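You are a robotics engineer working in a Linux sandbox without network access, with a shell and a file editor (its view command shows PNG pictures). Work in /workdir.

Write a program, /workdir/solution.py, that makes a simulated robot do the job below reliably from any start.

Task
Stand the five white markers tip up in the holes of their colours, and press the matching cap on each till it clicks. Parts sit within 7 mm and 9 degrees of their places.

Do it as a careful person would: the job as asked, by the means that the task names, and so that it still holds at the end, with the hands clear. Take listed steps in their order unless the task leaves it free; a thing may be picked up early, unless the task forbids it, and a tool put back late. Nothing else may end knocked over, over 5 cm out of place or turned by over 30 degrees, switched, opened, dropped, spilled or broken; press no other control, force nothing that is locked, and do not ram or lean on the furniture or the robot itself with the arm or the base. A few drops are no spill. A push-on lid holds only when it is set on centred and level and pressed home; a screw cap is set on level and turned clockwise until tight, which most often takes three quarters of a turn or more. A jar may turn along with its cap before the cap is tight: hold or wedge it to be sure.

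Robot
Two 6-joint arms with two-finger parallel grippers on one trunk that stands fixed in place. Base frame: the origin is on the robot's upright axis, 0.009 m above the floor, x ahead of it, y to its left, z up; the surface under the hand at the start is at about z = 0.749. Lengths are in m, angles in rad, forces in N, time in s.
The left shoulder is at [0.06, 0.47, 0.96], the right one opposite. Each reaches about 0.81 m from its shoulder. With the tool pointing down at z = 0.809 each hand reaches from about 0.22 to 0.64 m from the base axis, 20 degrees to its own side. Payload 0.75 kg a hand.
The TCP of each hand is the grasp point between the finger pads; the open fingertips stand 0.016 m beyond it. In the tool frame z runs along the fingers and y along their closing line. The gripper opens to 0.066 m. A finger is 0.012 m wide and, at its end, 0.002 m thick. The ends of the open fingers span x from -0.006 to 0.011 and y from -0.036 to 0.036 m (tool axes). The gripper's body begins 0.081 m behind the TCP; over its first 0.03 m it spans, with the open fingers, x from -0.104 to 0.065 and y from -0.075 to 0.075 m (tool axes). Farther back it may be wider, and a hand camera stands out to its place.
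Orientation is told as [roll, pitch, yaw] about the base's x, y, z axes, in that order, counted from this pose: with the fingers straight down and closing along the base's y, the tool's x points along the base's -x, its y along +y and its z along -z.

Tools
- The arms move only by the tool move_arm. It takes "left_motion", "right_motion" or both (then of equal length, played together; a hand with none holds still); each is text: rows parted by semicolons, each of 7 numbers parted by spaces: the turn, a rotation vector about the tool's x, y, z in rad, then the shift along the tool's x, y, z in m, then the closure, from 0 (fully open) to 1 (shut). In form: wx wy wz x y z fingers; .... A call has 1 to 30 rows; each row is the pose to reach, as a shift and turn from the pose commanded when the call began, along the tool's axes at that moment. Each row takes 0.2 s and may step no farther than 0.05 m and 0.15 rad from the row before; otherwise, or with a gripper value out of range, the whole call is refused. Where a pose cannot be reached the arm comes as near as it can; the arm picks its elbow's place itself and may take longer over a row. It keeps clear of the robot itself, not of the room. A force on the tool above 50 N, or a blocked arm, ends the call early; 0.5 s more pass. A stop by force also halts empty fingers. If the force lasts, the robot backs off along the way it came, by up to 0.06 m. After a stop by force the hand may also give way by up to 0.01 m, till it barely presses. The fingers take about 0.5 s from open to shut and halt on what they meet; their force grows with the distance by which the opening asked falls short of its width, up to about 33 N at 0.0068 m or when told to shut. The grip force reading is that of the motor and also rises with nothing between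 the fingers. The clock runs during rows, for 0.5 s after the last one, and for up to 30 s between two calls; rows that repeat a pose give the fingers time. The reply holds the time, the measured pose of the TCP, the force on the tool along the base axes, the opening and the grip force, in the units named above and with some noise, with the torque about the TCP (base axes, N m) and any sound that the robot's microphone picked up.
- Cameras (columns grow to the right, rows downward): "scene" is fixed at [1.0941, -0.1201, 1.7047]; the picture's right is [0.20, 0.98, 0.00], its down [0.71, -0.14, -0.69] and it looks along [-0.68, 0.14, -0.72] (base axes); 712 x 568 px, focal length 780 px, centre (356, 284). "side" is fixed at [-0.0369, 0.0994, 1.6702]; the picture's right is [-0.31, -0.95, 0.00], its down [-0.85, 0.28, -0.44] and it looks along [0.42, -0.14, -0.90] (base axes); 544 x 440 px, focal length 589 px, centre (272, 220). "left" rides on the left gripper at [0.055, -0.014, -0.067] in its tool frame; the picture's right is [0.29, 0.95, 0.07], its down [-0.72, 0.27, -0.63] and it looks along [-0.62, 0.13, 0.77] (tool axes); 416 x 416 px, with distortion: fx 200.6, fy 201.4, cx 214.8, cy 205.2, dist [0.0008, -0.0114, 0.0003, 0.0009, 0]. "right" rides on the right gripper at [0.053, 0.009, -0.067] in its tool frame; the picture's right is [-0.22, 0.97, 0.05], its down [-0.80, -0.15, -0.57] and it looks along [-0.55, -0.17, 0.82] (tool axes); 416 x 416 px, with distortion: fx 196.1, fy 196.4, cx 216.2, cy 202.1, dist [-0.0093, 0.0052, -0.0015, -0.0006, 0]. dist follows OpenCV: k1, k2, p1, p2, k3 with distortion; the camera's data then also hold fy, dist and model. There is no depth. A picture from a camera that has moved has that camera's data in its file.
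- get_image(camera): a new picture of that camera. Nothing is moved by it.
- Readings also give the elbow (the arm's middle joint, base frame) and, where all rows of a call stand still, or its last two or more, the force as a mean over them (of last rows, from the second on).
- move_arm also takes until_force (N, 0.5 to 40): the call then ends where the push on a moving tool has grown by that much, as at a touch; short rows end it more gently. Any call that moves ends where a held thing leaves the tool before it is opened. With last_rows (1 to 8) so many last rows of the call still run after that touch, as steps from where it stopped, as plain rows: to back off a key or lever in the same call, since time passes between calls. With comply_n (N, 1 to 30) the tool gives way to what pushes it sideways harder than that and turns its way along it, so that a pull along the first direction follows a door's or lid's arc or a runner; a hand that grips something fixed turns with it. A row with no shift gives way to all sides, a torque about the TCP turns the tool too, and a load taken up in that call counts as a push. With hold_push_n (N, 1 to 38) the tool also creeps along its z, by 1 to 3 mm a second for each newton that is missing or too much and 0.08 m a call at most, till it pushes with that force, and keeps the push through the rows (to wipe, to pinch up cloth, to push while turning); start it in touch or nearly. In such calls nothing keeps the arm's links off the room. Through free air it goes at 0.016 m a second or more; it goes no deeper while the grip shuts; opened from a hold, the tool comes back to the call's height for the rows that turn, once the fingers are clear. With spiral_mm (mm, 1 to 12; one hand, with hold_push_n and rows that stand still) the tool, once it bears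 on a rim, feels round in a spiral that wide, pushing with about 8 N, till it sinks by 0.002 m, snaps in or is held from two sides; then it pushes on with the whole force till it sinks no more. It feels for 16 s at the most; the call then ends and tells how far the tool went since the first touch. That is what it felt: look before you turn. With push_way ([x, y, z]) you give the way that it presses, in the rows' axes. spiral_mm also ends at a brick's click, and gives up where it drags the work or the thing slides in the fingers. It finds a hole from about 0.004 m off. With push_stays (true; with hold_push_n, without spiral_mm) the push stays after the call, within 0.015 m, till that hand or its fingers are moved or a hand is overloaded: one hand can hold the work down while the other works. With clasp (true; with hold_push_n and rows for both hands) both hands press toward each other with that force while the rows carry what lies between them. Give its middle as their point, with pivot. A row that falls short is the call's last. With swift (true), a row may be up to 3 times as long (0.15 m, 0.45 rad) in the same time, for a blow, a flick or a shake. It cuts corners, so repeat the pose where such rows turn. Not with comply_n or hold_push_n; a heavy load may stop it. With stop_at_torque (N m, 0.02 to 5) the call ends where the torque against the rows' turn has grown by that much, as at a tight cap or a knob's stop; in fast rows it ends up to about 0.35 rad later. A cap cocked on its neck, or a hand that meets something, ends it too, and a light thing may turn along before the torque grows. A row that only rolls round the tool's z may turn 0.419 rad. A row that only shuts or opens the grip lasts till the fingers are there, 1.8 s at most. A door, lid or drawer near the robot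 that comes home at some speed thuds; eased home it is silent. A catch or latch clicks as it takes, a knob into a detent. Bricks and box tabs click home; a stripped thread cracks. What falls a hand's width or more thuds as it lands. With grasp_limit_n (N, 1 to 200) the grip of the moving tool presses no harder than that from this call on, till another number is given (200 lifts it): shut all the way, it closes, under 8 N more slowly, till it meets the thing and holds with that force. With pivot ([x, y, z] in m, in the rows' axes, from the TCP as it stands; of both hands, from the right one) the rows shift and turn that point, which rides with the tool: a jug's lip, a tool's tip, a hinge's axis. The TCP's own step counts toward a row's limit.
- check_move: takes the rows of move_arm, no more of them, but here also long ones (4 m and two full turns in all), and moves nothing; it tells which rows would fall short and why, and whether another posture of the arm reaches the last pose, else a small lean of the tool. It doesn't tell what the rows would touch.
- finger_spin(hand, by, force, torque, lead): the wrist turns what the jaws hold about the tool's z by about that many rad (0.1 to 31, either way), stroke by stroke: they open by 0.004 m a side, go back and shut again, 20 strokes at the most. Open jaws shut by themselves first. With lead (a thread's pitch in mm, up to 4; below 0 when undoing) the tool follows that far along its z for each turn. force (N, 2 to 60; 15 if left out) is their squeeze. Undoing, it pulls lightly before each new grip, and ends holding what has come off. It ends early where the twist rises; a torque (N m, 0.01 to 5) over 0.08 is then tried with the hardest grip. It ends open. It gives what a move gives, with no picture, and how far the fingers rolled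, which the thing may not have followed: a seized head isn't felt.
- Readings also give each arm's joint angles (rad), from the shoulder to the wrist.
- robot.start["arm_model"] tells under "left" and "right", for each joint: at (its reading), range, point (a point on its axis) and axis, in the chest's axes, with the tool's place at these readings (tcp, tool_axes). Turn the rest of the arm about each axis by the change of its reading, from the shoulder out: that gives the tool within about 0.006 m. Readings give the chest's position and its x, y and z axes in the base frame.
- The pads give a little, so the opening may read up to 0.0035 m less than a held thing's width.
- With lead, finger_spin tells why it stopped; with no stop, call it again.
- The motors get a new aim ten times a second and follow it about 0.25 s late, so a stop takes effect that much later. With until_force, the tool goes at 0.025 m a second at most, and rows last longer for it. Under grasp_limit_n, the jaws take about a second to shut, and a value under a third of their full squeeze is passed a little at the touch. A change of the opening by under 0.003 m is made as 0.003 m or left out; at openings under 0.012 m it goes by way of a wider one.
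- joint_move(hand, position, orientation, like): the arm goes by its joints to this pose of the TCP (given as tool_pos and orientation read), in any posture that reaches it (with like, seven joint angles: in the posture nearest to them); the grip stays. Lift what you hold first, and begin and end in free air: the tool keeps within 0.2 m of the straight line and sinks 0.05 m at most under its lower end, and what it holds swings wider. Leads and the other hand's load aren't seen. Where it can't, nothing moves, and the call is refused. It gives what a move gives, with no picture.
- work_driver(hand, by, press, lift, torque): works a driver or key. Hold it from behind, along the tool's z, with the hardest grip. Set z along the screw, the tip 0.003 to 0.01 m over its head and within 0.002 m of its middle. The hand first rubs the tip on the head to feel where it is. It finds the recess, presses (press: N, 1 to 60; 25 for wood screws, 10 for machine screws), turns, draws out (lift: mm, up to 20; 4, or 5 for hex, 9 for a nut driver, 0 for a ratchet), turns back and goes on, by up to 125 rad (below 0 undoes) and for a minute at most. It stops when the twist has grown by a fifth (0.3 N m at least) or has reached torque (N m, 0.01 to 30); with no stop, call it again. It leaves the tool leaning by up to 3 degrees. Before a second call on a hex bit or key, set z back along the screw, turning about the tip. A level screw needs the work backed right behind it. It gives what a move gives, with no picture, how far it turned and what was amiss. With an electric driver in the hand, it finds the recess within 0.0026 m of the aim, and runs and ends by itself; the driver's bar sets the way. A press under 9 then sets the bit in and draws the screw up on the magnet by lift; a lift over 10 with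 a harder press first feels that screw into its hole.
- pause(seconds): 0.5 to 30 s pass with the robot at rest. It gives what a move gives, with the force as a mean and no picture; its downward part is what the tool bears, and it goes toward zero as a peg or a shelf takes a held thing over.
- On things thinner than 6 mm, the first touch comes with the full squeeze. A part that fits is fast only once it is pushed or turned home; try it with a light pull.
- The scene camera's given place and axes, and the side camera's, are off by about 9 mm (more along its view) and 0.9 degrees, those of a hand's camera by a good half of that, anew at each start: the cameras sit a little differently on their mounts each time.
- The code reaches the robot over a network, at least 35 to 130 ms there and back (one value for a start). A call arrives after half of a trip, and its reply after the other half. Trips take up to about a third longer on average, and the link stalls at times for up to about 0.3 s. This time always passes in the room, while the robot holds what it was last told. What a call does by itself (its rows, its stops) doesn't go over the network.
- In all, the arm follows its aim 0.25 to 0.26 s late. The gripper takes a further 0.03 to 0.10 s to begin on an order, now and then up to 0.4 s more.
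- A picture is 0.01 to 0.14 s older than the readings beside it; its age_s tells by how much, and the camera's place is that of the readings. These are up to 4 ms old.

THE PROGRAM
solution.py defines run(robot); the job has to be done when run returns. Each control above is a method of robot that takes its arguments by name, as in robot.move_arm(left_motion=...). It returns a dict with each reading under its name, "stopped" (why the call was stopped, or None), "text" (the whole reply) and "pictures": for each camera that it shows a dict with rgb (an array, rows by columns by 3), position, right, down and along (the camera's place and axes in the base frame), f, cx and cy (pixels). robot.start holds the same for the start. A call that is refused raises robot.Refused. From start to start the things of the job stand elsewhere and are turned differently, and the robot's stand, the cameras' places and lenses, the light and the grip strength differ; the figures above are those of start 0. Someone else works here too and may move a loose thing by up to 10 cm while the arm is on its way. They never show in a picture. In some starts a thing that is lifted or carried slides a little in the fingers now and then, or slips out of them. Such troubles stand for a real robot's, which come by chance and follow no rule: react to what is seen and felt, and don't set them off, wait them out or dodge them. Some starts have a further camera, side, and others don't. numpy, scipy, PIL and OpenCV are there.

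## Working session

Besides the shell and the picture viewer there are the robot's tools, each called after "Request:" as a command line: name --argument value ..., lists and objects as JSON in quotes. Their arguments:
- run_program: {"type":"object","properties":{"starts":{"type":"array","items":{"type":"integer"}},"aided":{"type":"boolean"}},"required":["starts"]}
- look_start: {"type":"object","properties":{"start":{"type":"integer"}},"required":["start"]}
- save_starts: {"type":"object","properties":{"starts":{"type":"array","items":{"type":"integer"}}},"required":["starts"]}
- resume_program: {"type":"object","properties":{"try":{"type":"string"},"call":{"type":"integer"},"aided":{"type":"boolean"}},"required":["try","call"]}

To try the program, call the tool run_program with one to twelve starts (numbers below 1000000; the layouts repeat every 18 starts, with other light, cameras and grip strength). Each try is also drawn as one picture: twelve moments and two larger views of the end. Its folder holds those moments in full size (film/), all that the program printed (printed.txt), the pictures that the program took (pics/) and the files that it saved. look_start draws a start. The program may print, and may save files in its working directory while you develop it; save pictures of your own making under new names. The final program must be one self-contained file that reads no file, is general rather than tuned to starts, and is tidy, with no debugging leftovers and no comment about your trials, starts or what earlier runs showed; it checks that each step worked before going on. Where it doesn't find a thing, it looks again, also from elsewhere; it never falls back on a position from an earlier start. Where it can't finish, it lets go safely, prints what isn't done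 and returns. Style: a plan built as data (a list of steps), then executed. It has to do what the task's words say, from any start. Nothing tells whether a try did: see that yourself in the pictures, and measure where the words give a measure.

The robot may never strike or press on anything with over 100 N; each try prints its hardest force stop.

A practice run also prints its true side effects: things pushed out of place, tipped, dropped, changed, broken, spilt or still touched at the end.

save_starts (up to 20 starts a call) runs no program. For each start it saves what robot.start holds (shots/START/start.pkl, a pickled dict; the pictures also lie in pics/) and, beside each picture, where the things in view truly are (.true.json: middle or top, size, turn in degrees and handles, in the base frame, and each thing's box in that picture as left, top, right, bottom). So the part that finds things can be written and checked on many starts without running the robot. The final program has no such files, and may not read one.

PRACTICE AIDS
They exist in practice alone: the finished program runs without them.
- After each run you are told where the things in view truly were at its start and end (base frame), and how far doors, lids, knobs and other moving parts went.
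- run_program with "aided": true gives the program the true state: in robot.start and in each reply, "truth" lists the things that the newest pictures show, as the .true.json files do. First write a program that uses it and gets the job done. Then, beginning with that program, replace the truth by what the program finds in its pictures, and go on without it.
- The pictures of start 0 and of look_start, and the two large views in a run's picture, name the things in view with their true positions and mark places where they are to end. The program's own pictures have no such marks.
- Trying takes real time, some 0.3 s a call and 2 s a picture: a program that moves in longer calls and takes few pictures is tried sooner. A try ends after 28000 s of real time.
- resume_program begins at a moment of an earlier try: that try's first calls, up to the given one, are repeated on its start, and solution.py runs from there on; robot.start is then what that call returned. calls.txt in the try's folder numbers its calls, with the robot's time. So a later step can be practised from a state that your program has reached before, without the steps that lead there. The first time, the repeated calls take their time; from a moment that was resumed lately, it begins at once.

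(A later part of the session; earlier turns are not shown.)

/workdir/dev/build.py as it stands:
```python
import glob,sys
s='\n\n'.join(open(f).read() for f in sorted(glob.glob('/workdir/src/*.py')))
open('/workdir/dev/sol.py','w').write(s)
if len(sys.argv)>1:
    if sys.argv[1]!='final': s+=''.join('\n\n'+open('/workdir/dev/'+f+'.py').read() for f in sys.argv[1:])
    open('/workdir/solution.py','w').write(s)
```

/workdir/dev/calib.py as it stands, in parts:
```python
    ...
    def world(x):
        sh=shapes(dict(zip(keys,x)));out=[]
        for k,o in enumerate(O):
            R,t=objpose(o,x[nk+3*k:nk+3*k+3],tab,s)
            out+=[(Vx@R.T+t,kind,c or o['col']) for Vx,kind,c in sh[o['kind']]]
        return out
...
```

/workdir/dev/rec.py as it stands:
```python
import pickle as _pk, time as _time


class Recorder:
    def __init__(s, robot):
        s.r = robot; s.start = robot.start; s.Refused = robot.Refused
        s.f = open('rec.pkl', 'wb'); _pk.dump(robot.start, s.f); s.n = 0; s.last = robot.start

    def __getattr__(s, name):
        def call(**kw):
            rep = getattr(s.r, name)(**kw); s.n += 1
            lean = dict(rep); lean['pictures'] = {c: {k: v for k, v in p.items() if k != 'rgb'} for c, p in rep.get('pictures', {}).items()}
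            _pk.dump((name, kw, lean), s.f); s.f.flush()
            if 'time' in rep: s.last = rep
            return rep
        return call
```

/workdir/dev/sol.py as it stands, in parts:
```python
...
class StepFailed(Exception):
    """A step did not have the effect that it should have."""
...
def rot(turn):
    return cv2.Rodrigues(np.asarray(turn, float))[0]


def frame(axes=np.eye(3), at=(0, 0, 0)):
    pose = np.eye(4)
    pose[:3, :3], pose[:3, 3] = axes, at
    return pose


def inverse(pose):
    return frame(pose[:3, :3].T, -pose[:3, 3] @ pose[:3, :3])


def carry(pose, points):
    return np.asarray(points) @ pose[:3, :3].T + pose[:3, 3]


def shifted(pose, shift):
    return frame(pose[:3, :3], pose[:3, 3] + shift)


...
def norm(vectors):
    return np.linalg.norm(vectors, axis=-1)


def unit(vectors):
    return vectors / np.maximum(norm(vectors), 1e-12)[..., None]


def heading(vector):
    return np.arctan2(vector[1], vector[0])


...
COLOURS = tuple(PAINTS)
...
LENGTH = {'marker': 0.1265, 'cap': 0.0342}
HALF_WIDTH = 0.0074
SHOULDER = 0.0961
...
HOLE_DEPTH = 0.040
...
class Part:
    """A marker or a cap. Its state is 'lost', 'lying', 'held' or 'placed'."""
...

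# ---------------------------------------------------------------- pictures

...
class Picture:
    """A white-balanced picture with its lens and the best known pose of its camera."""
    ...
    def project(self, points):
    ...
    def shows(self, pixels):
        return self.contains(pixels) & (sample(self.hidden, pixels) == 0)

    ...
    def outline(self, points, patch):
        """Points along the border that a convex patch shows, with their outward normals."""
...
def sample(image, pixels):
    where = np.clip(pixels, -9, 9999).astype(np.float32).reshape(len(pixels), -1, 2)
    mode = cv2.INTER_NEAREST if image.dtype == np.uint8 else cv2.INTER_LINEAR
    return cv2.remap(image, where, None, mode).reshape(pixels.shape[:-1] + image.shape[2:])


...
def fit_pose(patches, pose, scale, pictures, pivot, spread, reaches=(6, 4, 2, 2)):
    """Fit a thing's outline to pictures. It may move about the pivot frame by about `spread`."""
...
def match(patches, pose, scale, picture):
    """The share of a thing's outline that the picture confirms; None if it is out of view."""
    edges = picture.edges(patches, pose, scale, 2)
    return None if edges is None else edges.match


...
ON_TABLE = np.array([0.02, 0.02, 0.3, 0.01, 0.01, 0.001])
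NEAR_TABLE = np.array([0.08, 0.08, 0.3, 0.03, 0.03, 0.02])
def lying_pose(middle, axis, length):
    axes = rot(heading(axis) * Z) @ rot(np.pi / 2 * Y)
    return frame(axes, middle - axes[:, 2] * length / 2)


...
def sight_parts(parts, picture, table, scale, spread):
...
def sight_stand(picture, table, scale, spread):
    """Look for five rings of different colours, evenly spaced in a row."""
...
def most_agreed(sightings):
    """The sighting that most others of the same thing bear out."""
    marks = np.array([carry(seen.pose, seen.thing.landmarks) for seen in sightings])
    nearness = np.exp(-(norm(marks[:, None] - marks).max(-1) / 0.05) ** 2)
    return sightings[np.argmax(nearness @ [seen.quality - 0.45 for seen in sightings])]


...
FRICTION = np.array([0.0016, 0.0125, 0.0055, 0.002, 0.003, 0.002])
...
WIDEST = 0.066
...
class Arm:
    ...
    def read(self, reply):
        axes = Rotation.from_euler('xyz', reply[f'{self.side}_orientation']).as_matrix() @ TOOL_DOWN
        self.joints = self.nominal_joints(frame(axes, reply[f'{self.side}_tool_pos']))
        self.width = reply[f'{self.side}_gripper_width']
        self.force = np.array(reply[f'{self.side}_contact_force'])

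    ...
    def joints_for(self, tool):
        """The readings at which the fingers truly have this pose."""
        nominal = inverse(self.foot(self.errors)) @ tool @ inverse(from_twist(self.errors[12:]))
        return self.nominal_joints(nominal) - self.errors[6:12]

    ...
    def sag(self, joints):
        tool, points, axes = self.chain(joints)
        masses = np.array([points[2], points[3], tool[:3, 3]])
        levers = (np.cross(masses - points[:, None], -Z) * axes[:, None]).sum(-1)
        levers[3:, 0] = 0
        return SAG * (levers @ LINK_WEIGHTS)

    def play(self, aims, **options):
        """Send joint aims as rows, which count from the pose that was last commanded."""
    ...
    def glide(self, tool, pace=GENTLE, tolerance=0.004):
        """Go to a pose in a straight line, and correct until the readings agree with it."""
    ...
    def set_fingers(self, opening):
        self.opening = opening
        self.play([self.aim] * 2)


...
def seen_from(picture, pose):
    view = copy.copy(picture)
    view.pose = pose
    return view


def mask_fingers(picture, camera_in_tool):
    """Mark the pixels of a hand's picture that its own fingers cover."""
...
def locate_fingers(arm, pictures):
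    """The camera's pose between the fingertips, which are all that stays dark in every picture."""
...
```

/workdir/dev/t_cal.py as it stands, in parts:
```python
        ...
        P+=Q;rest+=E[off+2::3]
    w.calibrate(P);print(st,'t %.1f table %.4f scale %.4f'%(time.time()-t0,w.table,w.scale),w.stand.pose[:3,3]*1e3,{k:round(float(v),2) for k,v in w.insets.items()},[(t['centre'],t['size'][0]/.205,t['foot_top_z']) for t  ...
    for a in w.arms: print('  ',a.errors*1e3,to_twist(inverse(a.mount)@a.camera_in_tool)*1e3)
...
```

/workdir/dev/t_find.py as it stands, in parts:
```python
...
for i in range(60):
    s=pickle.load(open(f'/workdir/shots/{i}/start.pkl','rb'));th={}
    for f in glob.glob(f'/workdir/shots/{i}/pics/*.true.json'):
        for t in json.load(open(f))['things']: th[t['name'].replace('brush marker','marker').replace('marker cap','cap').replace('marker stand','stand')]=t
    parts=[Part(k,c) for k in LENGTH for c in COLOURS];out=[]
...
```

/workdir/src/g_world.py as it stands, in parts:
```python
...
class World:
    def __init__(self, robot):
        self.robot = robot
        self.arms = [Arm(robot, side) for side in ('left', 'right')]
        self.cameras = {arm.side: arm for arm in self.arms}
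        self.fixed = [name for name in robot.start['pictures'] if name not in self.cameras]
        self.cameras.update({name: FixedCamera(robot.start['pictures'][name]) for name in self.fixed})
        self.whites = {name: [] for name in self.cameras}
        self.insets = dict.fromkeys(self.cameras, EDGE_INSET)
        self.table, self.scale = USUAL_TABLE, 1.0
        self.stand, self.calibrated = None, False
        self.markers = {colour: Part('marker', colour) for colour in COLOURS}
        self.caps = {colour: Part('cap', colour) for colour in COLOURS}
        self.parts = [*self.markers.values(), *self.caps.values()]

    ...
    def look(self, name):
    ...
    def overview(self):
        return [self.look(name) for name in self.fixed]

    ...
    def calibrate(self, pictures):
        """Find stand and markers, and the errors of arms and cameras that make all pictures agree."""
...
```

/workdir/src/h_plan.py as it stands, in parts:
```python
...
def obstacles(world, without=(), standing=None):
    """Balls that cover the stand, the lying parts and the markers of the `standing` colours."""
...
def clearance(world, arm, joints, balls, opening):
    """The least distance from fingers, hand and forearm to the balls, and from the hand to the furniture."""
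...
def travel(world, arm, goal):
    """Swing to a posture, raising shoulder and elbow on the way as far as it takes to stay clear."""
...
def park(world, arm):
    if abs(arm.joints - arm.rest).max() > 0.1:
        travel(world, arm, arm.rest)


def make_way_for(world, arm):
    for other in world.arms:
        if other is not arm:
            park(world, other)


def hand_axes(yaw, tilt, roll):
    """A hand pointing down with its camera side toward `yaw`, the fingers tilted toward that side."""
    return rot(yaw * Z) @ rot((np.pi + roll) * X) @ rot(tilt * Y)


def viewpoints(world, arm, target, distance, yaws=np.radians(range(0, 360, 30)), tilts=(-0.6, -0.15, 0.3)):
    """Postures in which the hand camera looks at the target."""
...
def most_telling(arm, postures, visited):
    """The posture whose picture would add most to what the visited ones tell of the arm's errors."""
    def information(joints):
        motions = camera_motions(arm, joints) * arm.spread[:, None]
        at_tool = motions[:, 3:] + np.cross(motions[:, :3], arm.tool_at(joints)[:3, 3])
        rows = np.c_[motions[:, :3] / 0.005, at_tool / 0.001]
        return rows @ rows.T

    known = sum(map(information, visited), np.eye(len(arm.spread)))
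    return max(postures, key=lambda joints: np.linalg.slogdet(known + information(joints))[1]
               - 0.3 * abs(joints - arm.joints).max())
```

View /workdir/dev/v.png

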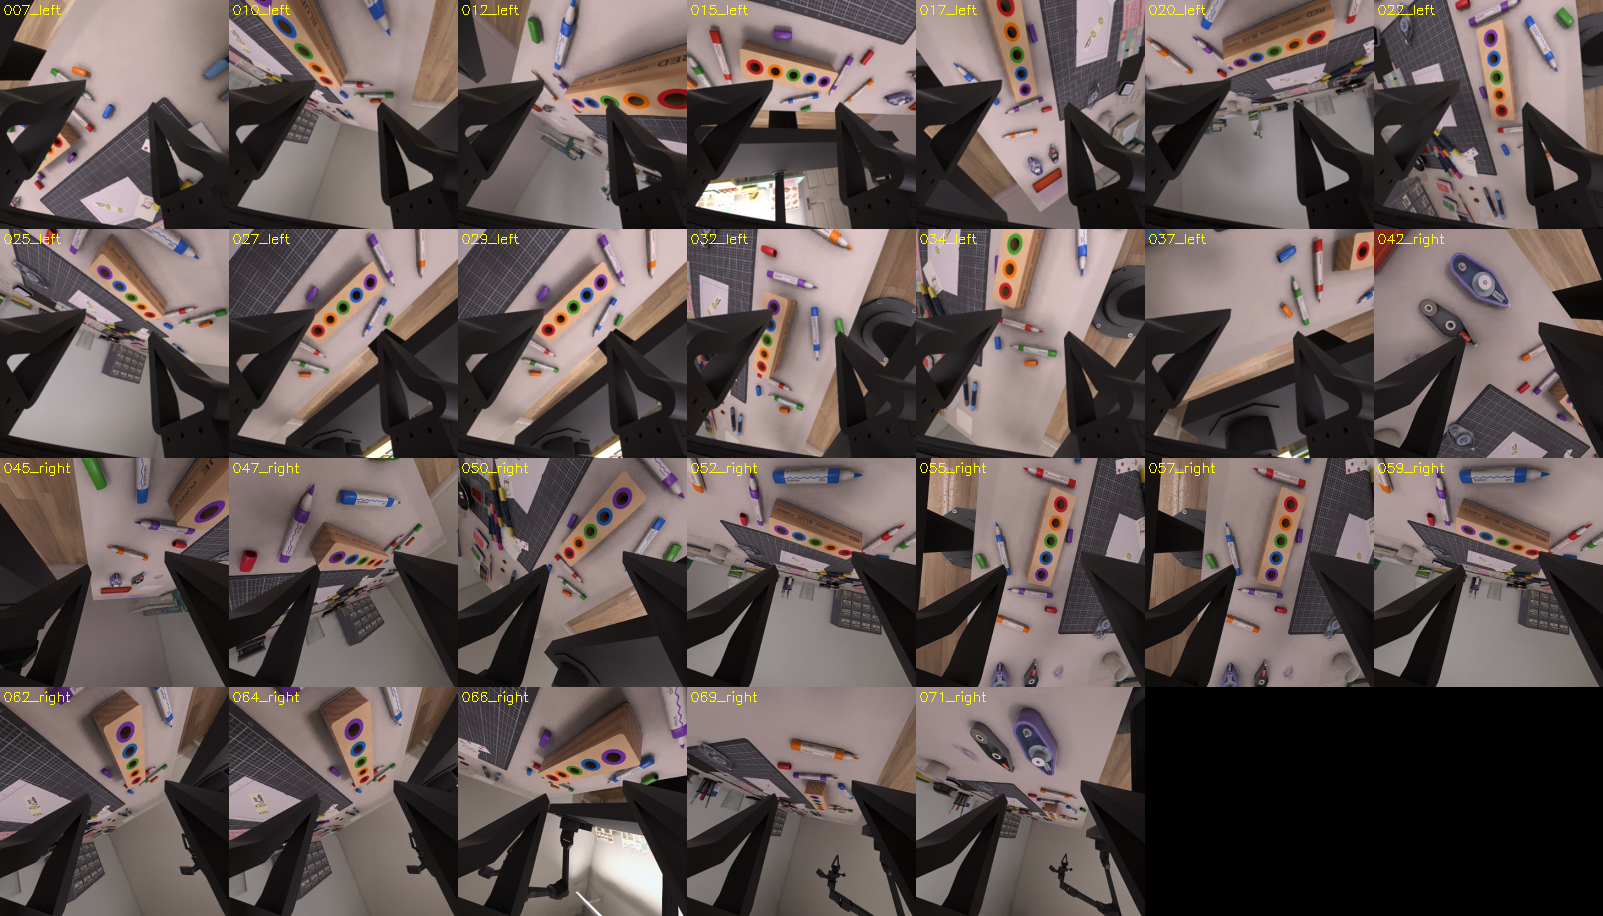

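```bash
cd /workdir && cat > dev/t_false.py <<'E'
import sys; sys.path.insert(0,'/workdir/dev')
from sol import *
import pickle,json,glob,time
np.set_printoptions(precision=2,suppress=True,linewidth=200)
def col(g):
    pts=(g.thing.landmarks[:,None]+np.array([(0,y,z) for y in(-.003,0,.003) for z in np.linspace(-.004,.004,5)])).reshape(-1,3)
    return np.median(sample(g.picture.rgb,g.picture.project(carry(g.pose,pts))),0)
T=[];F=[]
for i in range(60):
    s=pickle.load(open(f'/workdir/shots/{i}/start.pkl','rb'));th={}
    for f in glob.glob(f'/workdir/shots/{i}/pics/*.true.json'):
        for t in json.load(open(f))['things']: th[t['name'].replace('brush marker','marker').replace('marker cap','cap').replace('marker stand','stand')]=t
    parts=[Part(k,c) for k in LENGTH for c in COLOURS]
    for c in ('scene','side'):
        P=Picture(c,s['pictures'][c],.757,[]);S=sight_parts(parts,P,.757,1,NEAR_TABLE);ref={}
        for g in S:
            mid=carry(g.pose,Z*LENGTH.get(g.thing.kind,0)/2);t=th[g.thing.name];good=norm(mid[:2]-t['centre'][:2])<.06
            if g.thing.kind=='marker':
                if good: ref[g.thing.colour]=col(g)
                continue
            if g.thing.colour not in ref: continue
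            a,b=col(g),ref[g.thing.colour]
            ends=[np.median(sample(P.rgb,P.project(carry(g.pose,[(0,y,.017+sg*z) for y in(-.003,0,.003) for z in (.028,.034,.04)]))).max(1)) for sg in(-1,1)]
            near=min(norm(np.array(th[p.name]['centre'][:2])-mid[:2]) for p in parts[:5])
            row=[norm(a/a.sum()-b/b.sum()),np.log(a.sum()/b.sum()),min(ends),near,g.quality]
            if good: T.append(row)
            else: F.append((i,c,g.thing.colour,np.array(row),mid[:2]))
print(np.percentile(T,[0,1,5,50,95,99,100],axis=0),len(F))
for f in F:
    if f[3][0]<.1 and f[3][4]>.65: print(*f)
E
python dev/t_false.py
```

```text
[[ 0.   -0.54  0.06  0.01  0.6 ]
 [ 0.   -0.45  0.17  0.03  0.66]
 [ 0.01 -0.3   0.37  0.05  0.83]
 [ 0.03  0.04  0.93  0.09  1.  ]
 [ 0.1   0.31  1.1   0.14  1.  ]
 [ 0.15  0.41  1.14  0.17  1.  ]
 [ 0.28  0.51  1.16  0.2   1.  ]] 157
0 side purple [ 0.07 -0.04  0.73  0.2   0.71] [ 0.37 -0.38]
1 side purple [0.07 0.13 0.65 0.31 0.78] [ 0.41 -0.33]
3 side blue [ 0.08 -1.    0.34  0.37  0.7 ] [0.77 0.43]
3 side blue [ 0.09 -1.13  0.26  0.35  0.73] [0.58 0.61]
6 side blue [ 0.05 -1.04  0.32  0.38  0.65] [0.75 0.48]
6 side blue [0.09 0.15 0.29 0.29 0.67] [0.49 0.61]
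7 scene blue [ 0.05 -0.08  0.23  0.31  0.89] [0.52 0.42]
7 side red [0.09 0.13 0.31 0.38 0.85] [0.76 0.21]
7 side red [0.09 0.11 0.3  0.39 0.72] [0.72 0.32]
7 side red [ 0.07 -0.88  0.    0.43  0.92] [0.65 0.47]
7 side blue [ 0.03 -1.28  0.29  0.41  0.69] [0.76 0.29]
7 side blue [0.07 0.   0.36 0.4  0.86] [0.52 0.52]
7 side blue [0.07 0.01 0.37 0.3  0.86] [0.52 0.41]
9 side blue [0.09 0.22 0.38 0.22 0.92] [0.49 0.61]
9 side blue [ 0.1  -0.84  0.15  0.27  0.7 ] [0.49 0.66]
10 side blue [ 0.05 -0.02  0.25  0.29  0.76] [0.38 0.64]
11 side blue [0.09 0.22 0.32 0.35 0.84] [0.64 0.57]
11 side blue [ 0.05 -0.96  0.33  0.3   0.71] [0.63 0.51]
11 side blue [0.1  0.23 0.32 0.25 0.92] [0.62 0.46]
12 side blue [ 0.04 -1.02  0.32  0.37  0.71] [0.78 0.34]
12 side blue [0.08 0.23 0.3  0.3  0.87] [0.55 0.49]
13 scene blue [ 0.08 -0.93  0.    0.37  0.69] [0.74 0.28]
13 scene blue [ 0.07 -0.03  0.    0.35  0.7 ] [0.54 0.54]
13 side blue [0.08 0.16 0.28 0.28 0.92] [0.52 0.46]
14 side blue [ 0.08 -1.03  0.23  0.28  0.68] [0.57 0.59]
15 side blue [ 0.05 -1.29  0.3   0.33  0.74] [0.56 0.51]
15 side purple [0.09 0.23 0.78 0.19 0.8 ] [ 0.24 -0.36]
17 side orange [0.1  0.01 0.26 0.32 0.96] [0.78 0.24]
19 side blue [ 0.04 -1.25  0.25  0.32  0.74] [0.68 0.57]
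19 side blue [0.09 0.06 0.   0.35 0.88] [0.64 0.63]
19 side blue [ 0.09 -0.92  0.3   0.27  0.7 ] [0.63 0.54]
21 side blue [ 0.08 -1.07  0.    0.37  0.86] [0.59 0.62]
25 side blue [ 0.04 -1.12  0.38  0.41  0.71] [0.76 0.29]
25 side blue [ 0.08 -0.03  0.35  0.41  0.9 ] [0.51 0.54]
25 side blue [ 0.09 -0.87  0.3   0.34  0.68] [0.51 0.46]
30 side orange [ 0.07 -0.28  0.24  0.33  0.85] [0.75 0.3 ]
31 side red [ 0.06 -0.    0.36  0.43  0.79] [0.74 0.44]
31 side blue [ 0.03 -0.87  0.47  0.38  0.65] [0.74 0.31]
31 side blue [ 0.06 -0.87  0.38  0.32  0.77] [0.54 0.5 ]
31 side blue [ 0.07 -0.65  0.38  0.28  0.82] [0.5  0.48]
32 side blue [0.09 0.13 0.28 0.34 0.87] [0.56 0.67]
32 side blue [0.09 0.15 0.24 0.25 0.93] [0.56 0.56]
34 scene blue [ 0.05 -1.34  0.19  0.34  0.67] [0.51 0.54]
34 side blue [ 0.02 -1.24  0.01  0.38  0.82] [0.57 0.54]
34 side blue [ 0.02 -1.08  0.37  0.35  0.65] [0.53 0.54]
34 side blue [0.07 0.01 0.33 0.41 0.96] [0.53 0.61]
34 side blue [0.07 0.04 0.31 0.31 0.91] [0.52 0.49]
35 side orange [ 0.1  -0.    0.32  0.32  0.96] [0.78 0.24]
35 side blue [0.07 0.04 0.   0.27 1.  ] [0.61 0.45]
36 scene purple [ 0.1  -0.05  0.26  0.19  0.72] [ 0.38 -0.37]
41 side orange [ 0.1  -0.08  0.43  0.32  0.7 ] [0.74 0.26]
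41 side blue [ 0.06 -0.23  0.32  0.34  0.72] [ 0.36 -0.51]
42 side blue [ 0.1  -0.81  0.32  0.29  0.69] [0.68 0.32]
42 side blue [0.08 0.18 0.33 0.24 0.92] [0.49 0.56]
42 side purple [ 0.06 -0.4   0.58  0.28  0.71] [ 0.37 -0.32]
43 side blue [ 0.07 -0.19  0.    0.42  0.94] [0.53 0.54]
43 side blue [ 0.07 -0.05  0.23  0.32  0.96] [0.53 0.42]
44 side blue [ 0.1  -0.85  0.22  0.25  0.69] [0.57 0.3 ]
46 scene blue [ 0.03 -0.03  0.    0.27  0.89] [0.37 0.63]
46 side orange [0.09 0.08 0.35 0.35 0.82] [0.65 0.36]
46 side orange [0.09 0.05 0.34 0.31 0.95] [0.58 0.45]
47 side orange [ 0.09 -0.04  0.38  0.31  1.  ] [0.79 0.26]
48 side blue [0.08 0.09 0.25 0.42 0.9 ] [0.56 0.63]
48 side blue [ 0.03 -1.19  0.24  0.38  0.81] [0.56 0.58]
50 side blue [0.08 0.11 0.27 0.26 0.88] [0.57 0.57]
51 side red [0.08 0.02 0.24 0.36 0.87] [0.73 0.23]
51 side red [0.08 0.03 0.25 0.34 0.87] [0.7  0.34]
51 side red [ 0.07 -0.65  0.85  0.38  0.65] [0.63 0.51]
51 side orange [ 0.1  -0.1   0.27  0.31  1.  ] [0.68 0.25]
51 side blue [ 0.07 -0.12  0.28  0.36  0.86] [0.52 0.57]
51 side blue [ 0.07 -0.13  0.27  0.26  1.  ] [0.51 0.46]
53 scene blue [0.08 0.04 0.25 0.39 0.7 ] [0.61 0.58]
53 scene blue [0.08 0.03 0.24 0.29 0.83] [0.6  0.48]
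53 side blue [0.09 0.09 0.3  0.24 0.84] [0.59 0.43]
54 side blue [ 0.04 -1.27  0.25  0.34  0.75] [0.55 0.52]
54 side blue [ 0.09 -0.93  0.26  0.29  0.71] [0.51 0.49]
55 side blue [ 0.04 -1.29  0.23  0.32  0.74] [0.67 0.59]
55 side blue [ 0.06 -0.95  0.24  0.29  0.7 ] [0.62 0.58]
58 side red [ 0.05 -0.61  0.    0.42  0.68] [0.69 0.58]
58 side blue [ 0.04 -1.25  0.24  0.38  0.65] [0.57 0.61]
58 side blue [ 0.08 -0.01  0.28  0.41  0.91] [0.52 0.67]
59 side blue [0.09 0.13 0.27 0.37 0.84] [0.57 0.58]
59 side blue [0.09 0.18 0.28 0.27 0.92] [0.56 0.47]/workdir/dev/t_false.py:25: RuntimeWarning: invalid value encountered in divide
  row=[norm(a/a.sum()-b/b.sum()),np.log(a.sum()/b.sum()),min(ends),near,g.quality]
/workdir/dev/t_false.py:25: RuntimeWarning: divide by zero encountered in log
  row=[norm(a/a.sum()-b/b.sum()),np.log(a.sum()/b.sum()),min(ends),near,g.quality]
```

```bash
cd /workdir && cat > src/i_holds.py <<'E'
# ---------------------------------------------------------------- ways to hold a part

Hold = namedtuple('Hold', 'at tilt roll turn opening')
NARROW, ENDWISE = 0.024, 0.046
TIP_MIDDLE = np.array([0.0024, 0, 0.016])
TIP_GAP = 0.001
HOVER, STAND_OFF = 0.06, 0.05
WORKING_HOLDS = {
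    'marker': [Hold(0.052, 0.42, roll, 0, NARROW) for roll in (0, 0.1, -0.1)],
    'cap': [Hold(0.019, tilt, 0, 0, NARROW) for tilt in (0.42, 0.3, 0.15)],
}


def pick_pose(world, pose, hold):
    """Where the tool takes a lying part, the fingertips just off the table."""
    axes = hand_axes(heading(-pose[:3, 2]) + hold.turn, hold.tilt, hold.roll)
    lowest_corner = abs(axes[2, :2]) @ (0.0048, hold.opening / 2)
    beyond = (HALF_WIDTH * world.scale - TIP_GAP - lowest_corner) / -axes[2, 2]
    return frame(axes, carry(pose, hold.at * world.scale * Z) + axes @ (beyond * Z - TIP_MIDDLE))


def upright_pose(grasp, at, yaw, axis=Z):
    """Where the tool, pointing toward `yaw`, holds a part along `axis` with its lower end at `at`."""
    up = grasp[:3, 2]
    ahead = unit(Z - up * up[2])
    axes = rot(np.cross(Z, axis)) @ rot(yaw * Z) @ np.array([ahead, np.cross(up, ahead), up])
    return frame(axes, at - axes @ grasp[:3, 3])


def drawn_back(tool, distance):
    return shifted(tool, -distance * tool[:3, 2])


def ease(world, arm, tools, balls, opening):
    """1 where the arm passes these poses with room to spare, 0 or less where it cannot."""
    postures = np.array([arm.joints_for(tool) for tool in tools])
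    room = min(arm.room(joints) for joints in postures)
    if room <= 0 or np.ptp(postures, axis=0).max() > 1:
        return -1
    return min(1, room / 0.2, *(clearance(world, arm, joints, balls, opening) / 0.007 for joints in postures))


def ease_of_pick(world, arm, pose, hold, balls):
    tool = pick_pose(world, pose, hold)
    return ease(world, arm, [shifted(tool, rise * Z) for rise in (0, HOVER / 2, HOVER)], balls, hold.opening)


def best_approach(world, arm, part, grasp):
    """The ease and the yaw of the best way to bring a part, held like this, to its hole."""
    balls = obstacles(world, (part, world.markers[part.colour]), COLOURS)
    heights = (-0.026, 0.01) if part.kind == 'marker' else (SHOULDER - HOLE_DEPTH, LENGTH['marker'] - HOLE_DEPTH + 0.01)
    options = []
    for turn in np.radians(range(0, 360, 10)):
        yaw = heading(world.stand.pose[:3, 1]) + turn
        tools = [upright_pose(grasp, world.hole(part.colour) + height * Z, yaw) for height in heights]
        tools += [drawn_back(tool, STAND_OFF) for tool in tools]
        options.append((ease(world, arm, tools, balls, NARROW - 0.004) * (1 - 0.3 * np.sin(turn) ** 2), yaw))
    return max(options)


def working_options(world, part):
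    """For each arm and hold, the ease with which the part can then be brought to its hole."""
    pose = lying_pose(Z, X, 0)
    return {(arm, hold): best_approach(world, arm, part, inverse(pick_pose(world, pose, hold)) @ pose)[0] * 0.9 ** rank
            for arm in world.arms for rank, hold in enumerate(WORKING_HOLDS[part.kind])}


def best_pick(world, options, pose, balls):
    """The ease, the arm and the hold of the best of these options for a part that lies at this pose."""
    rated = [(worth * ease_of_pick(world, arm, pose, hold, balls) if worth > 0 else -1, arm, hold)
             for (arm, hold), worth in options.items()]
    return max(rated, key=lambda option: option[0])
E
cat > src/j_survey.py <<'E'
# ---------------------------------------------------------------- looking for the parts

SPOT = np.array([(0, y, z) for y in (-0.003, 0, 0.003) for z in (-0.004, 0, 0.004)])


def shade(world, points, pose, pictures):
    """The colour that the pictures show at these points of a part."""
    points = carry(pose, points.reshape(-1, 3) * world.scale)
    return np.median(np.vstack([sample(picture.rgb, picture.project(points)) for picture in pictures]), 0) + 1e-3


def confirming(world, thing, pose, pictures):
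    return [picture for picture in pictures if (match(thing.patches, pose, world.scale, picture) or 0) > 0.6]


def likeness(world, part, pose, pictures):
    """How surely the thing at this pose is the part, and no look-alike such as another pen's end."""
    matches = sorted(value for picture in pictures
                     if (value := match(part.patches, pose, world.scale, picture)) is not None)
    pictures = confirming(world, part, pose, pictures)
    if not pictures:
        return 0
    paint = shade(world, part.landmarks[:, None] + SPOT, pose, pictures)
    wanted = world.paints.get(part.colour, paint)
    beyond_ends = min(shade(world, SPOT + end * Z, pose, pictures).max() for end in (-0.014, LENGTH[part.kind] + 0.014))
    apart = min(norm(thing.pose[:2, 3] - pose[:2, 3]) for thing in (world.stand, *world.parts) if thing.pose is not None)
    return (np.mean(matches[len(matches) // 2:]) - 2 * norm(paint / paint.sum() - wanted / wanted.sum())
            - 0.2 * abs(np.log(paint.sum() / wanted.sum())) - 0.3 * max(0, 0.7 - beyond_ends) - max(0, apart - 0.15))


def reversed_cap(world, pose):
    return pose @ frame(rot(np.pi * X), LENGTH['cap'] * world.scale * Z)


def mouth_evidence(world, pose, pictures):
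    """Above 0 where the cap's end at its origin looks open, that is dark, and the other closed."""
    evidence = 0
    for picture, (sign, end) in itertools.product(pictures, ((1, pose), (-1, reversed_cap(world, pose)))):
        sight = picture.eye - end[:3, 3]
        size = -unit(sight) @ end[:3, 2] * 0.011 * picture.lens[0, 0] / norm(sight)
        if size > 3.5 and picture.shows(picture.project(end[None, :3, 3])).all():
            darkness = shade(world, np.zeros(3), end, [picture]).max() / shade(world, SPOT + 0.017 * Z, end, [picture]).max()
            evidence += sign * min(size / 8, 1) ** 2 * np.clip((0.55 - darkness) / 0.2, -1, 1)
    return evidence


def identify(world, parts, pictures):
    """Give each of the parts the place where calibrated pictures show it, if they do."""
    sightings = [seen for picture in pictures for seen in sight_parts(parts, picture, world.table, world.scale, ON_TABLE)]
    for part in parts:
        places = []
        for seen in sorted((seen for seen in sightings if seen.thing is part), key=lambda seen: -seen.quality):
            if all(norm(carry(seen.pose, part.landmarks) - carry(pose, part.landmarks)).max() > 0.008 for pose in places):
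                places.append(seen.pose)
        places = [refit(world, part, pose, pictures, (3, 2, 2)) for pose in places[:6]]
        scores = [likeness(world, part, pose, pictures) for pose in places]
        trace('identify', part.name, np.round(scores, 2))
        part.state = 'lost'
        if max(scores, default=0) > 0.55:
            part.pose, part.state = places[np.argmax(scores)], 'lying'
            views = confirming(world, part, part.pose, pictures)
            world.paints.setdefault(part.colour, shade(world, part.landmarks[:, None] + SPOT, part.pose, views))
            if part.kind == 'cap':
                evidence = mouth_evidence(world, part.pose, views)
                trace('mouth', evidence)
                part.pose = part.pose if evidence > 0 else reversed_cap(world, part.pose)


def refit(world, part, pose, pictures, reaches):
    pivot = frame(pose[:3, :3], carry(pose, part.landmarks * world.scale).mean(0))
    return fit_pose(part.patches, pose, world.scale, pictures, pivot, (0.3, 0.03, 0.01, 0.0015, 0.01, 0.01), reaches)


def table_spots(world, arm):
    return [np.array([0.38, share * arm.shoulder[1], world.table]) for share in (0.7, 0.3, -0.1)]


def tour(world, arm, targets, tilts, pictures):
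    """Take a picture of each target that the arm can look at, each from a new side."""
    for target in targets:
        visited = [picture.joints for picture in pictures if picture.camera == arm.side]
        postures = [joints for joints in viewpoints(world, arm, target, 0.25, tilts=tilts)
                    if all(abs(joints - other).max() > 0.2 for other in visited)]
        if postures:
            travel(world, arm, most_telling(arm, postures, visited))
            pictures.append(world.look(arm.side))


def survey(world):
    for arm in world.arms:
        arm.opening = WIDEST
        park(world, arm)
    pictures = world.overview()
    for arm in world.arms:
        first = len(pictures)
        tour(world, arm, table_spots(world, arm), (-0.1, 0.3), pictures)
        stands = [seen for picture in pictures for seen in sight_stand(picture, world.table, world.scale, NEAR_TABLE)]
        tour(world, arm, [most_agreed(stands).pose[:3, 3]] * 7 if stands else [], (-0.6, -0.15, 0.3), pictures)
        tour(world, arm, table_spots(world, arm)[::-1], (-0.1, 0.3), pictures)
        park(world, arm)
        arm.camera_in_tool = locate_fingers(arm, pictures[first:])
        for picture in pictures[first:]:
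            mask_fingers(picture, arm.camera_in_tool)
    world.calibrate(pictures)
    identify(world, world.parts, pictures)
    world.pictures = pictures
E
cat > src/k_handle.py <<'E'
# ---------------------------------------------------------------- handling a part

IN_HAND = (0.03, 0.3, 0.03, 0.005, 0.001, 0.003)


def take(world, part, arm, hold):
    """Pick up a lying part, looking at it again from above and from close by."""
    make_way_for(world, arm)
    arm.opening = ENDWISE
    travel(world, arm, arm.joints_for(shifted(pick_pose(world, part.pose, hold), HOVER * Z)))
    for rise, tolerance in ((0.018, 0.002), (0, 0.0012)):
        picture = world.look(arm.side)
        pose = refit(world, part, part.pose, [picture], (12, 8, 4, 2, 2))
        trace('take', part.name, (pose[:3, 3] - part.pose[:3, 3]) * 1e3, match(part.patches, pose, world.scale, picture))
        draw(picture, part, pose, world)
        if not confirming(world, part, pose, [picture]):
            part.state = 'lost'
            raise StepFailed(f'the {part.name} is no longer where it was')
        part.pose, arm.opening = pose, hold.opening
        arm.glide(shifted(pick_pose(world, pose, hold), rise * Z), tolerance=tolerance)
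    arm.set_fingers(0)
    arm.load, arm.grasp, part.state = part, inverse(arm.tool) @ part.pose, 'held'
    trace('gripped', arm.width, arm.force, carry(arm.grasp, hold.at * world.scale * Z) * 1e3)
    arm.glide(shifted(arm.tool, HOVER * Z), 0.012)
    check_load(world, arm)


def check_load(world, arm):
    """See that the part is still held, and how it sits in the fingers. Returns the picture."""
    part, picture = arm.load, world.look(arm.side)
    view = seen_from(picture, arm.camera_in_tool)
    grasp = fit_pose(part.patches, arm.grasp, world.scale, [view], frame(at=TIP_MIDDLE), IN_HAND, (16, 8, 4, 2, 2))
    trace('load', arm.width, grasp[:3, 3] * 1e3, grasp[:3, 2] * 57.3, match(part.patches, grasp, world.scale, view))
    draw(view, part, grasp, world)
    if arm.width < 0.006 or (match(part.patches, grasp, world.scale, view) or 0) < 0.4:
        raise StepFailed(f'the {part.name} has slipped')
    arm.grasp = grasp
    return picture


def hole_seen(world, colour, picture):
    stand = world.stand
    pose = fit_pose(stand.patches, stand.pose, world.scale, [picture], frame(at=world.hole(colour)),
                    (0.005, 0.005, 0.02, 0.004, 0.004, 0.002), (8, 4, 2, 2))
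    hole = carry(pose, stand.holes[colour] * world.scale)
    trace('hole', (hole - world.hole(colour)) * 1e3, match(stand.patches, pose, world.scale, picture))
    draw(picture, stand, pose, world)
    return hole


def stand_marker(world, colour):
    marker = world.markers[colour]
    worth, arm, hold = best_pick(world, working_options(world, marker), marker.pose, obstacles(world, [marker]))
    trace('plan', marker.name, worth, arm.side, hold)
    if worth <= 0:
        return
    take(world, marker, arm, hold)
    yaw = best_approach(world, arm, marker, arm.grasp)[1]
    hole = world.hole(colour)
    travel(world, arm, arm.joints_for(drawn_back(upright_pose(arm.grasp, hole + 0.01 * Z, yaw), STAND_OFF)))
    for height in (0.008, 0.003):
        hole = hole_seen(world, colour, check_load(world, arm))
        arm.glide(upright_pose(arm.grasp, hole + height * Z, yaw), tolerance=0.001)
    for height in (-0.005, -0.015, -0.026):
        arm.glide(upright_pose(arm.grasp, hole + height * Z, yaw))
        trace('down', ((arm.tool @ arm.grasp)[:3, 3] - hole) * 1e3, arm.force)
    arm.set_fingers(NARROW)
    arm.load, marker.state = None, 'placed'
    arm.glide(drawn_back(arm.tool, STAND_OFF), 0.012)
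    world.look(arm.side)
    arm.glide(shifted(drawn_back(arm.tool, 0.02), 0.03 * Z), 0.012)
    world.look(arm.side)


def cap_marker(world, colour):
    cap, marker = world.caps[colour], world.markers[colour]
    worth, arm, hold = best_pick(world, working_options(world, cap), cap.pose, obstacles(world, [cap]))
    trace('plan', cap.name, worth, arm.side, hold)
    if worth <= 0 or marker.state != 'placed':
        return
    take(world, cap, arm, hold)
    yaw = best_approach(world, arm, cap, arm.grasp)[1]
    pose = frame(world.stand.pose[:3, :3], world.hole(colour) - HOLE_DEPTH * world.scale * Z)
    tip = carry(pose, LENGTH['marker'] * world.scale * Z)
    travel(world, arm, arm.joints_for(drawn_back(upright_pose(arm.grasp, tip + 0.01 * Z, yaw), STAND_OFF)))
    pictures = []
    for height in (0.01, 0.003):
        pictures.append(check_load(world, arm))
        pose = fit_pose(marker.patches[1:], pose, world.scale, pictures, pose, (0.1, 0.1, 0.3, 0.001, 0.001, 0.004), (20, 12, 8, 4, 2, 2))
        draw(pictures[-1], marker, pose, world)
        trace('lean', (pose[:3, 3] - world.hole(colour)) * 1e3, pose[:3, 2] * 57.3, [match(marker.patches[1:], pose, world.scale, p) for p in pictures])
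        arm.glide(upright_pose(arm.grasp, carry(pose, (LENGTH['marker'] * world.scale + height) * Z), yaw, pose[:3, 2]), tolerance=0.001)
    arm.glide(upright_pose(arm.grasp, carry(pose, (SHOULDER * world.scale + 0.014) * Z), yaw, pose[:3, 2]))
    seat = world.hole(colour) * (1, 1, 0) + (pose[2, 3] + SHOULDER * world.scale) * Z
    arm.glide(upright_pose(arm.grasp, seat + 0.010 * Z, yaw), tolerance=0.001)
    check_load(world, arm)
    for k in range(16):
        goal = arm.joints_for(upright_pose(arm.grasp, seat + (0.008 - 0.003 * k) * Z, yaw))
        arm.way = np.sign(goal - arm.joints).astype(int)
        reply = arm.play([goal - arm.sag(goal) + arm.way * FRICTION])
        extra = [l for l in reply['text'].split('\n') if not l.startswith(('left', 'right', 'time', 'chest'))]
        trace('press', 8 - 3 * k, ((arm.tool @ arm.grasp)[:3, 3] - seat) * 1e3, (arm.tool @ arm.grasp)[:3, 2] * 57.3, arm.force, (goal - arm.joints) * 1e3, extra)
        if 'click' in reply['text'] or norm(arm.force) > 35:
            break
    world.look(arm.side)
    arm.glide(arm.tool)
    arm.set_fingers(NARROW)
    arm.load, cap.state = None, 'placed'
    arm.glide(drawn_back(arm.tool, STAND_OFF), 0.012)
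    world.look(arm.side)
E
python - <<'E'
s=open('/workdir/src/g_world.py').read()
s=s.replace("        self.stand, self.calibrated = None, False\n","        self.stand, self.calibrated, self.paints = None, False, {}\n")
open('/workdir/src/g_world.py','w').write(s)
s=open('/workdir/src/h_plan.py').read()
s=s.replace("- 0.3 * abs(joints - arm.joints).max())","- 0.15 * abs(joints - arm.joints).max())")
open('/workdir/src/h_plan.py','w').write(s)
E
cat >> dev/rec.py <<'E'


np.set_printoptions(precision=1, suppress=True, linewidth=250, legacy='1.25')
_LOG = {}


def trace(*a):
    if 'f' not in _LOG: _LOG['f'] = open('trace.txt', 'w')
    print(getattr(_LOG.get('r'), 'n', ''), *[f'{v:.3f}' if isinstance(v, float) else ([round(float(x), 2) if isinstance(x, float) else x for x in v] if isinstance(v, list) else v) for v in a], file=_LOG['f'], flush=True)


def draw(picture, thing, pose, world):
    im = cv2.resize(np.clip(picture.rgb[..., ::-1] * 190, 0, 255).astype(np.uint8), None, fx=2, fy=2)
    for c in cv2.findContours(picture.hidden, cv2.RETR_LIST, cv2.CHAIN_APPROX_SIMPLE)[0]: cv2.polylines(im, [c * 2], True, (0, 160, 160))
    for patch, _ in thing.patches:
        b = picture.outline(carry(pose, patch.points * world.scale), patch)
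        if b is not None:
            for u in picture.project(b[0]): cv2.circle(im, tuple(int(round(v * 2 + .5)) for v in u), 1, (255, 255, 0), -1)
    cv2.imwrite(f"d{getattr(_LOG.get('r'), 'n', 0):04d}_{thing.name.replace(' ', '_')}.jpg", im)
E
sed -i "s/trace('identify', part.name, np.round(scores, 2))/trace('identify', part.name, scores)/" src/j_survey.py
cat > dev/m1.py <<'E'
def run(robot):
    _LOG['r'] = Recorder(robot)
    w = World(_LOG['r'])
    survey(w)
    for f in (stand_marker, cap_marker):
        for c in COLOURS:
            try: f(w, c)
            except StepFailed as e:
                trace('FAILED', e)
                for a in w.arms:
                    if a.load: a.set_fingers(NARROW); a.load.state = 'lost'; a.load = None; a.glide(drawn_back(a.tool, .04))
    for a in w.arms: park(w, a)
    w.overview()
E
python dev/build.py rec m1
```

```text
(no output)
```

Request:
run_program --starts '[0]' --aided true

```text
start 0: the program ran to its end; ended at 538 s after 430 calls; force stops 0; side effects: none; picture: runs/009_start0/film.png
truly, at the start (base frame, m): marker stand middle [0.422, 0.051, 0.773], turned -91.0 degrees; red brush marker middle [0.396, 0.196, 0.757], turned 95.0 degrees; orange brush marker middle [0.375, -0.184, 0.757], turned 72.0 degrees; green brush marker middle [0.348, 0.244, 0.757], turned -75.0 degrees; blue brush marker middle [0.322, 0.007, 0.757], turned 23.0 degrees; purple brush marker middle [0.416, -0.089, 0.757], turned 90.0 degrees; red marker cap middle [0.489, -0.133, 0.757], turned -6.0 degrees; orange marker cap middle [0.338, 0.281, 0.757], turned 30.0 degrees; green marker cap middle [0.281, -0.03, 0.757], turned 123.0 degrees; blue marker cap middle [0.448, 0.27, 0.757],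 turned -73.0 degrees; purple marker cap middle [0.483, 0.082, 0.757], turned -79.0 degrees; white thumb nut middle [0.388, -0.387, 0.778], turned -80.0 degrees; runner cover middle [0.388, -0.389, 0.765], turned -80.0 degrees; refill middle [0.388, -0.385, 0.761], turned -80.0 degrees; purple runner middle [0.388, -0.389, 0.767], turned -80.0 degrees; flower print scrap middle [0.594, 0.302, 0.751], turned -150.0 degrees
truly, at the end (base frame, m): marker stand middle [0.425, 0.052, 0.773], turned -92.0 degrees; red brush marker middle [0.428, 0.13, 0.821], turned -90.0 degrees; orange brush marker middle [0.316, 0.125, 0.757], turned -75.0 degrees; green brush marker middle [0.424, 0.051, 0.821], turned -93.0 degrees; blue brush marker middle [0.423, 0.014, 0.821], turned -93.0 degrees; purple brush marker middle [0.421, -0.026, 0.821], turned -79.0 degrees; red marker cap middle [0.428, 0.13, 0.874], turned -120.0 degrees; orange marker cap middle [0.414, 0.092, 0.804], turned 57.0 degrees; green marker cap middle [0.424, 0.051, 0.874], turned 160.0 degrees; blue marker cap middle [0.423, 0.014, 0.874], turned -161.0 degrees; purple marker cap middle [0.483, 0.082, 0.757], turned -79.0 degrees; white thumb nut middle [0.388, -0.387, 0.778], turned -80.0 degrees; runner cover middle [0.388, -0.389, 0.765], turned -80.0 degrees; refill middle [0.388, -0.385, 0.761], turned -80.0 degrees; purple runner middle [0.388, -0.389, 0.767], turned -80.0 degrees; cassette middle [0.486, -0.379, 0.758], turned -88.0 degrees
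truly, parts that move: tape runner roller turns from 0 (shut) to 360 (open) degrees: 0 at the start, 0 to 0 on the way, 0 at the end
```

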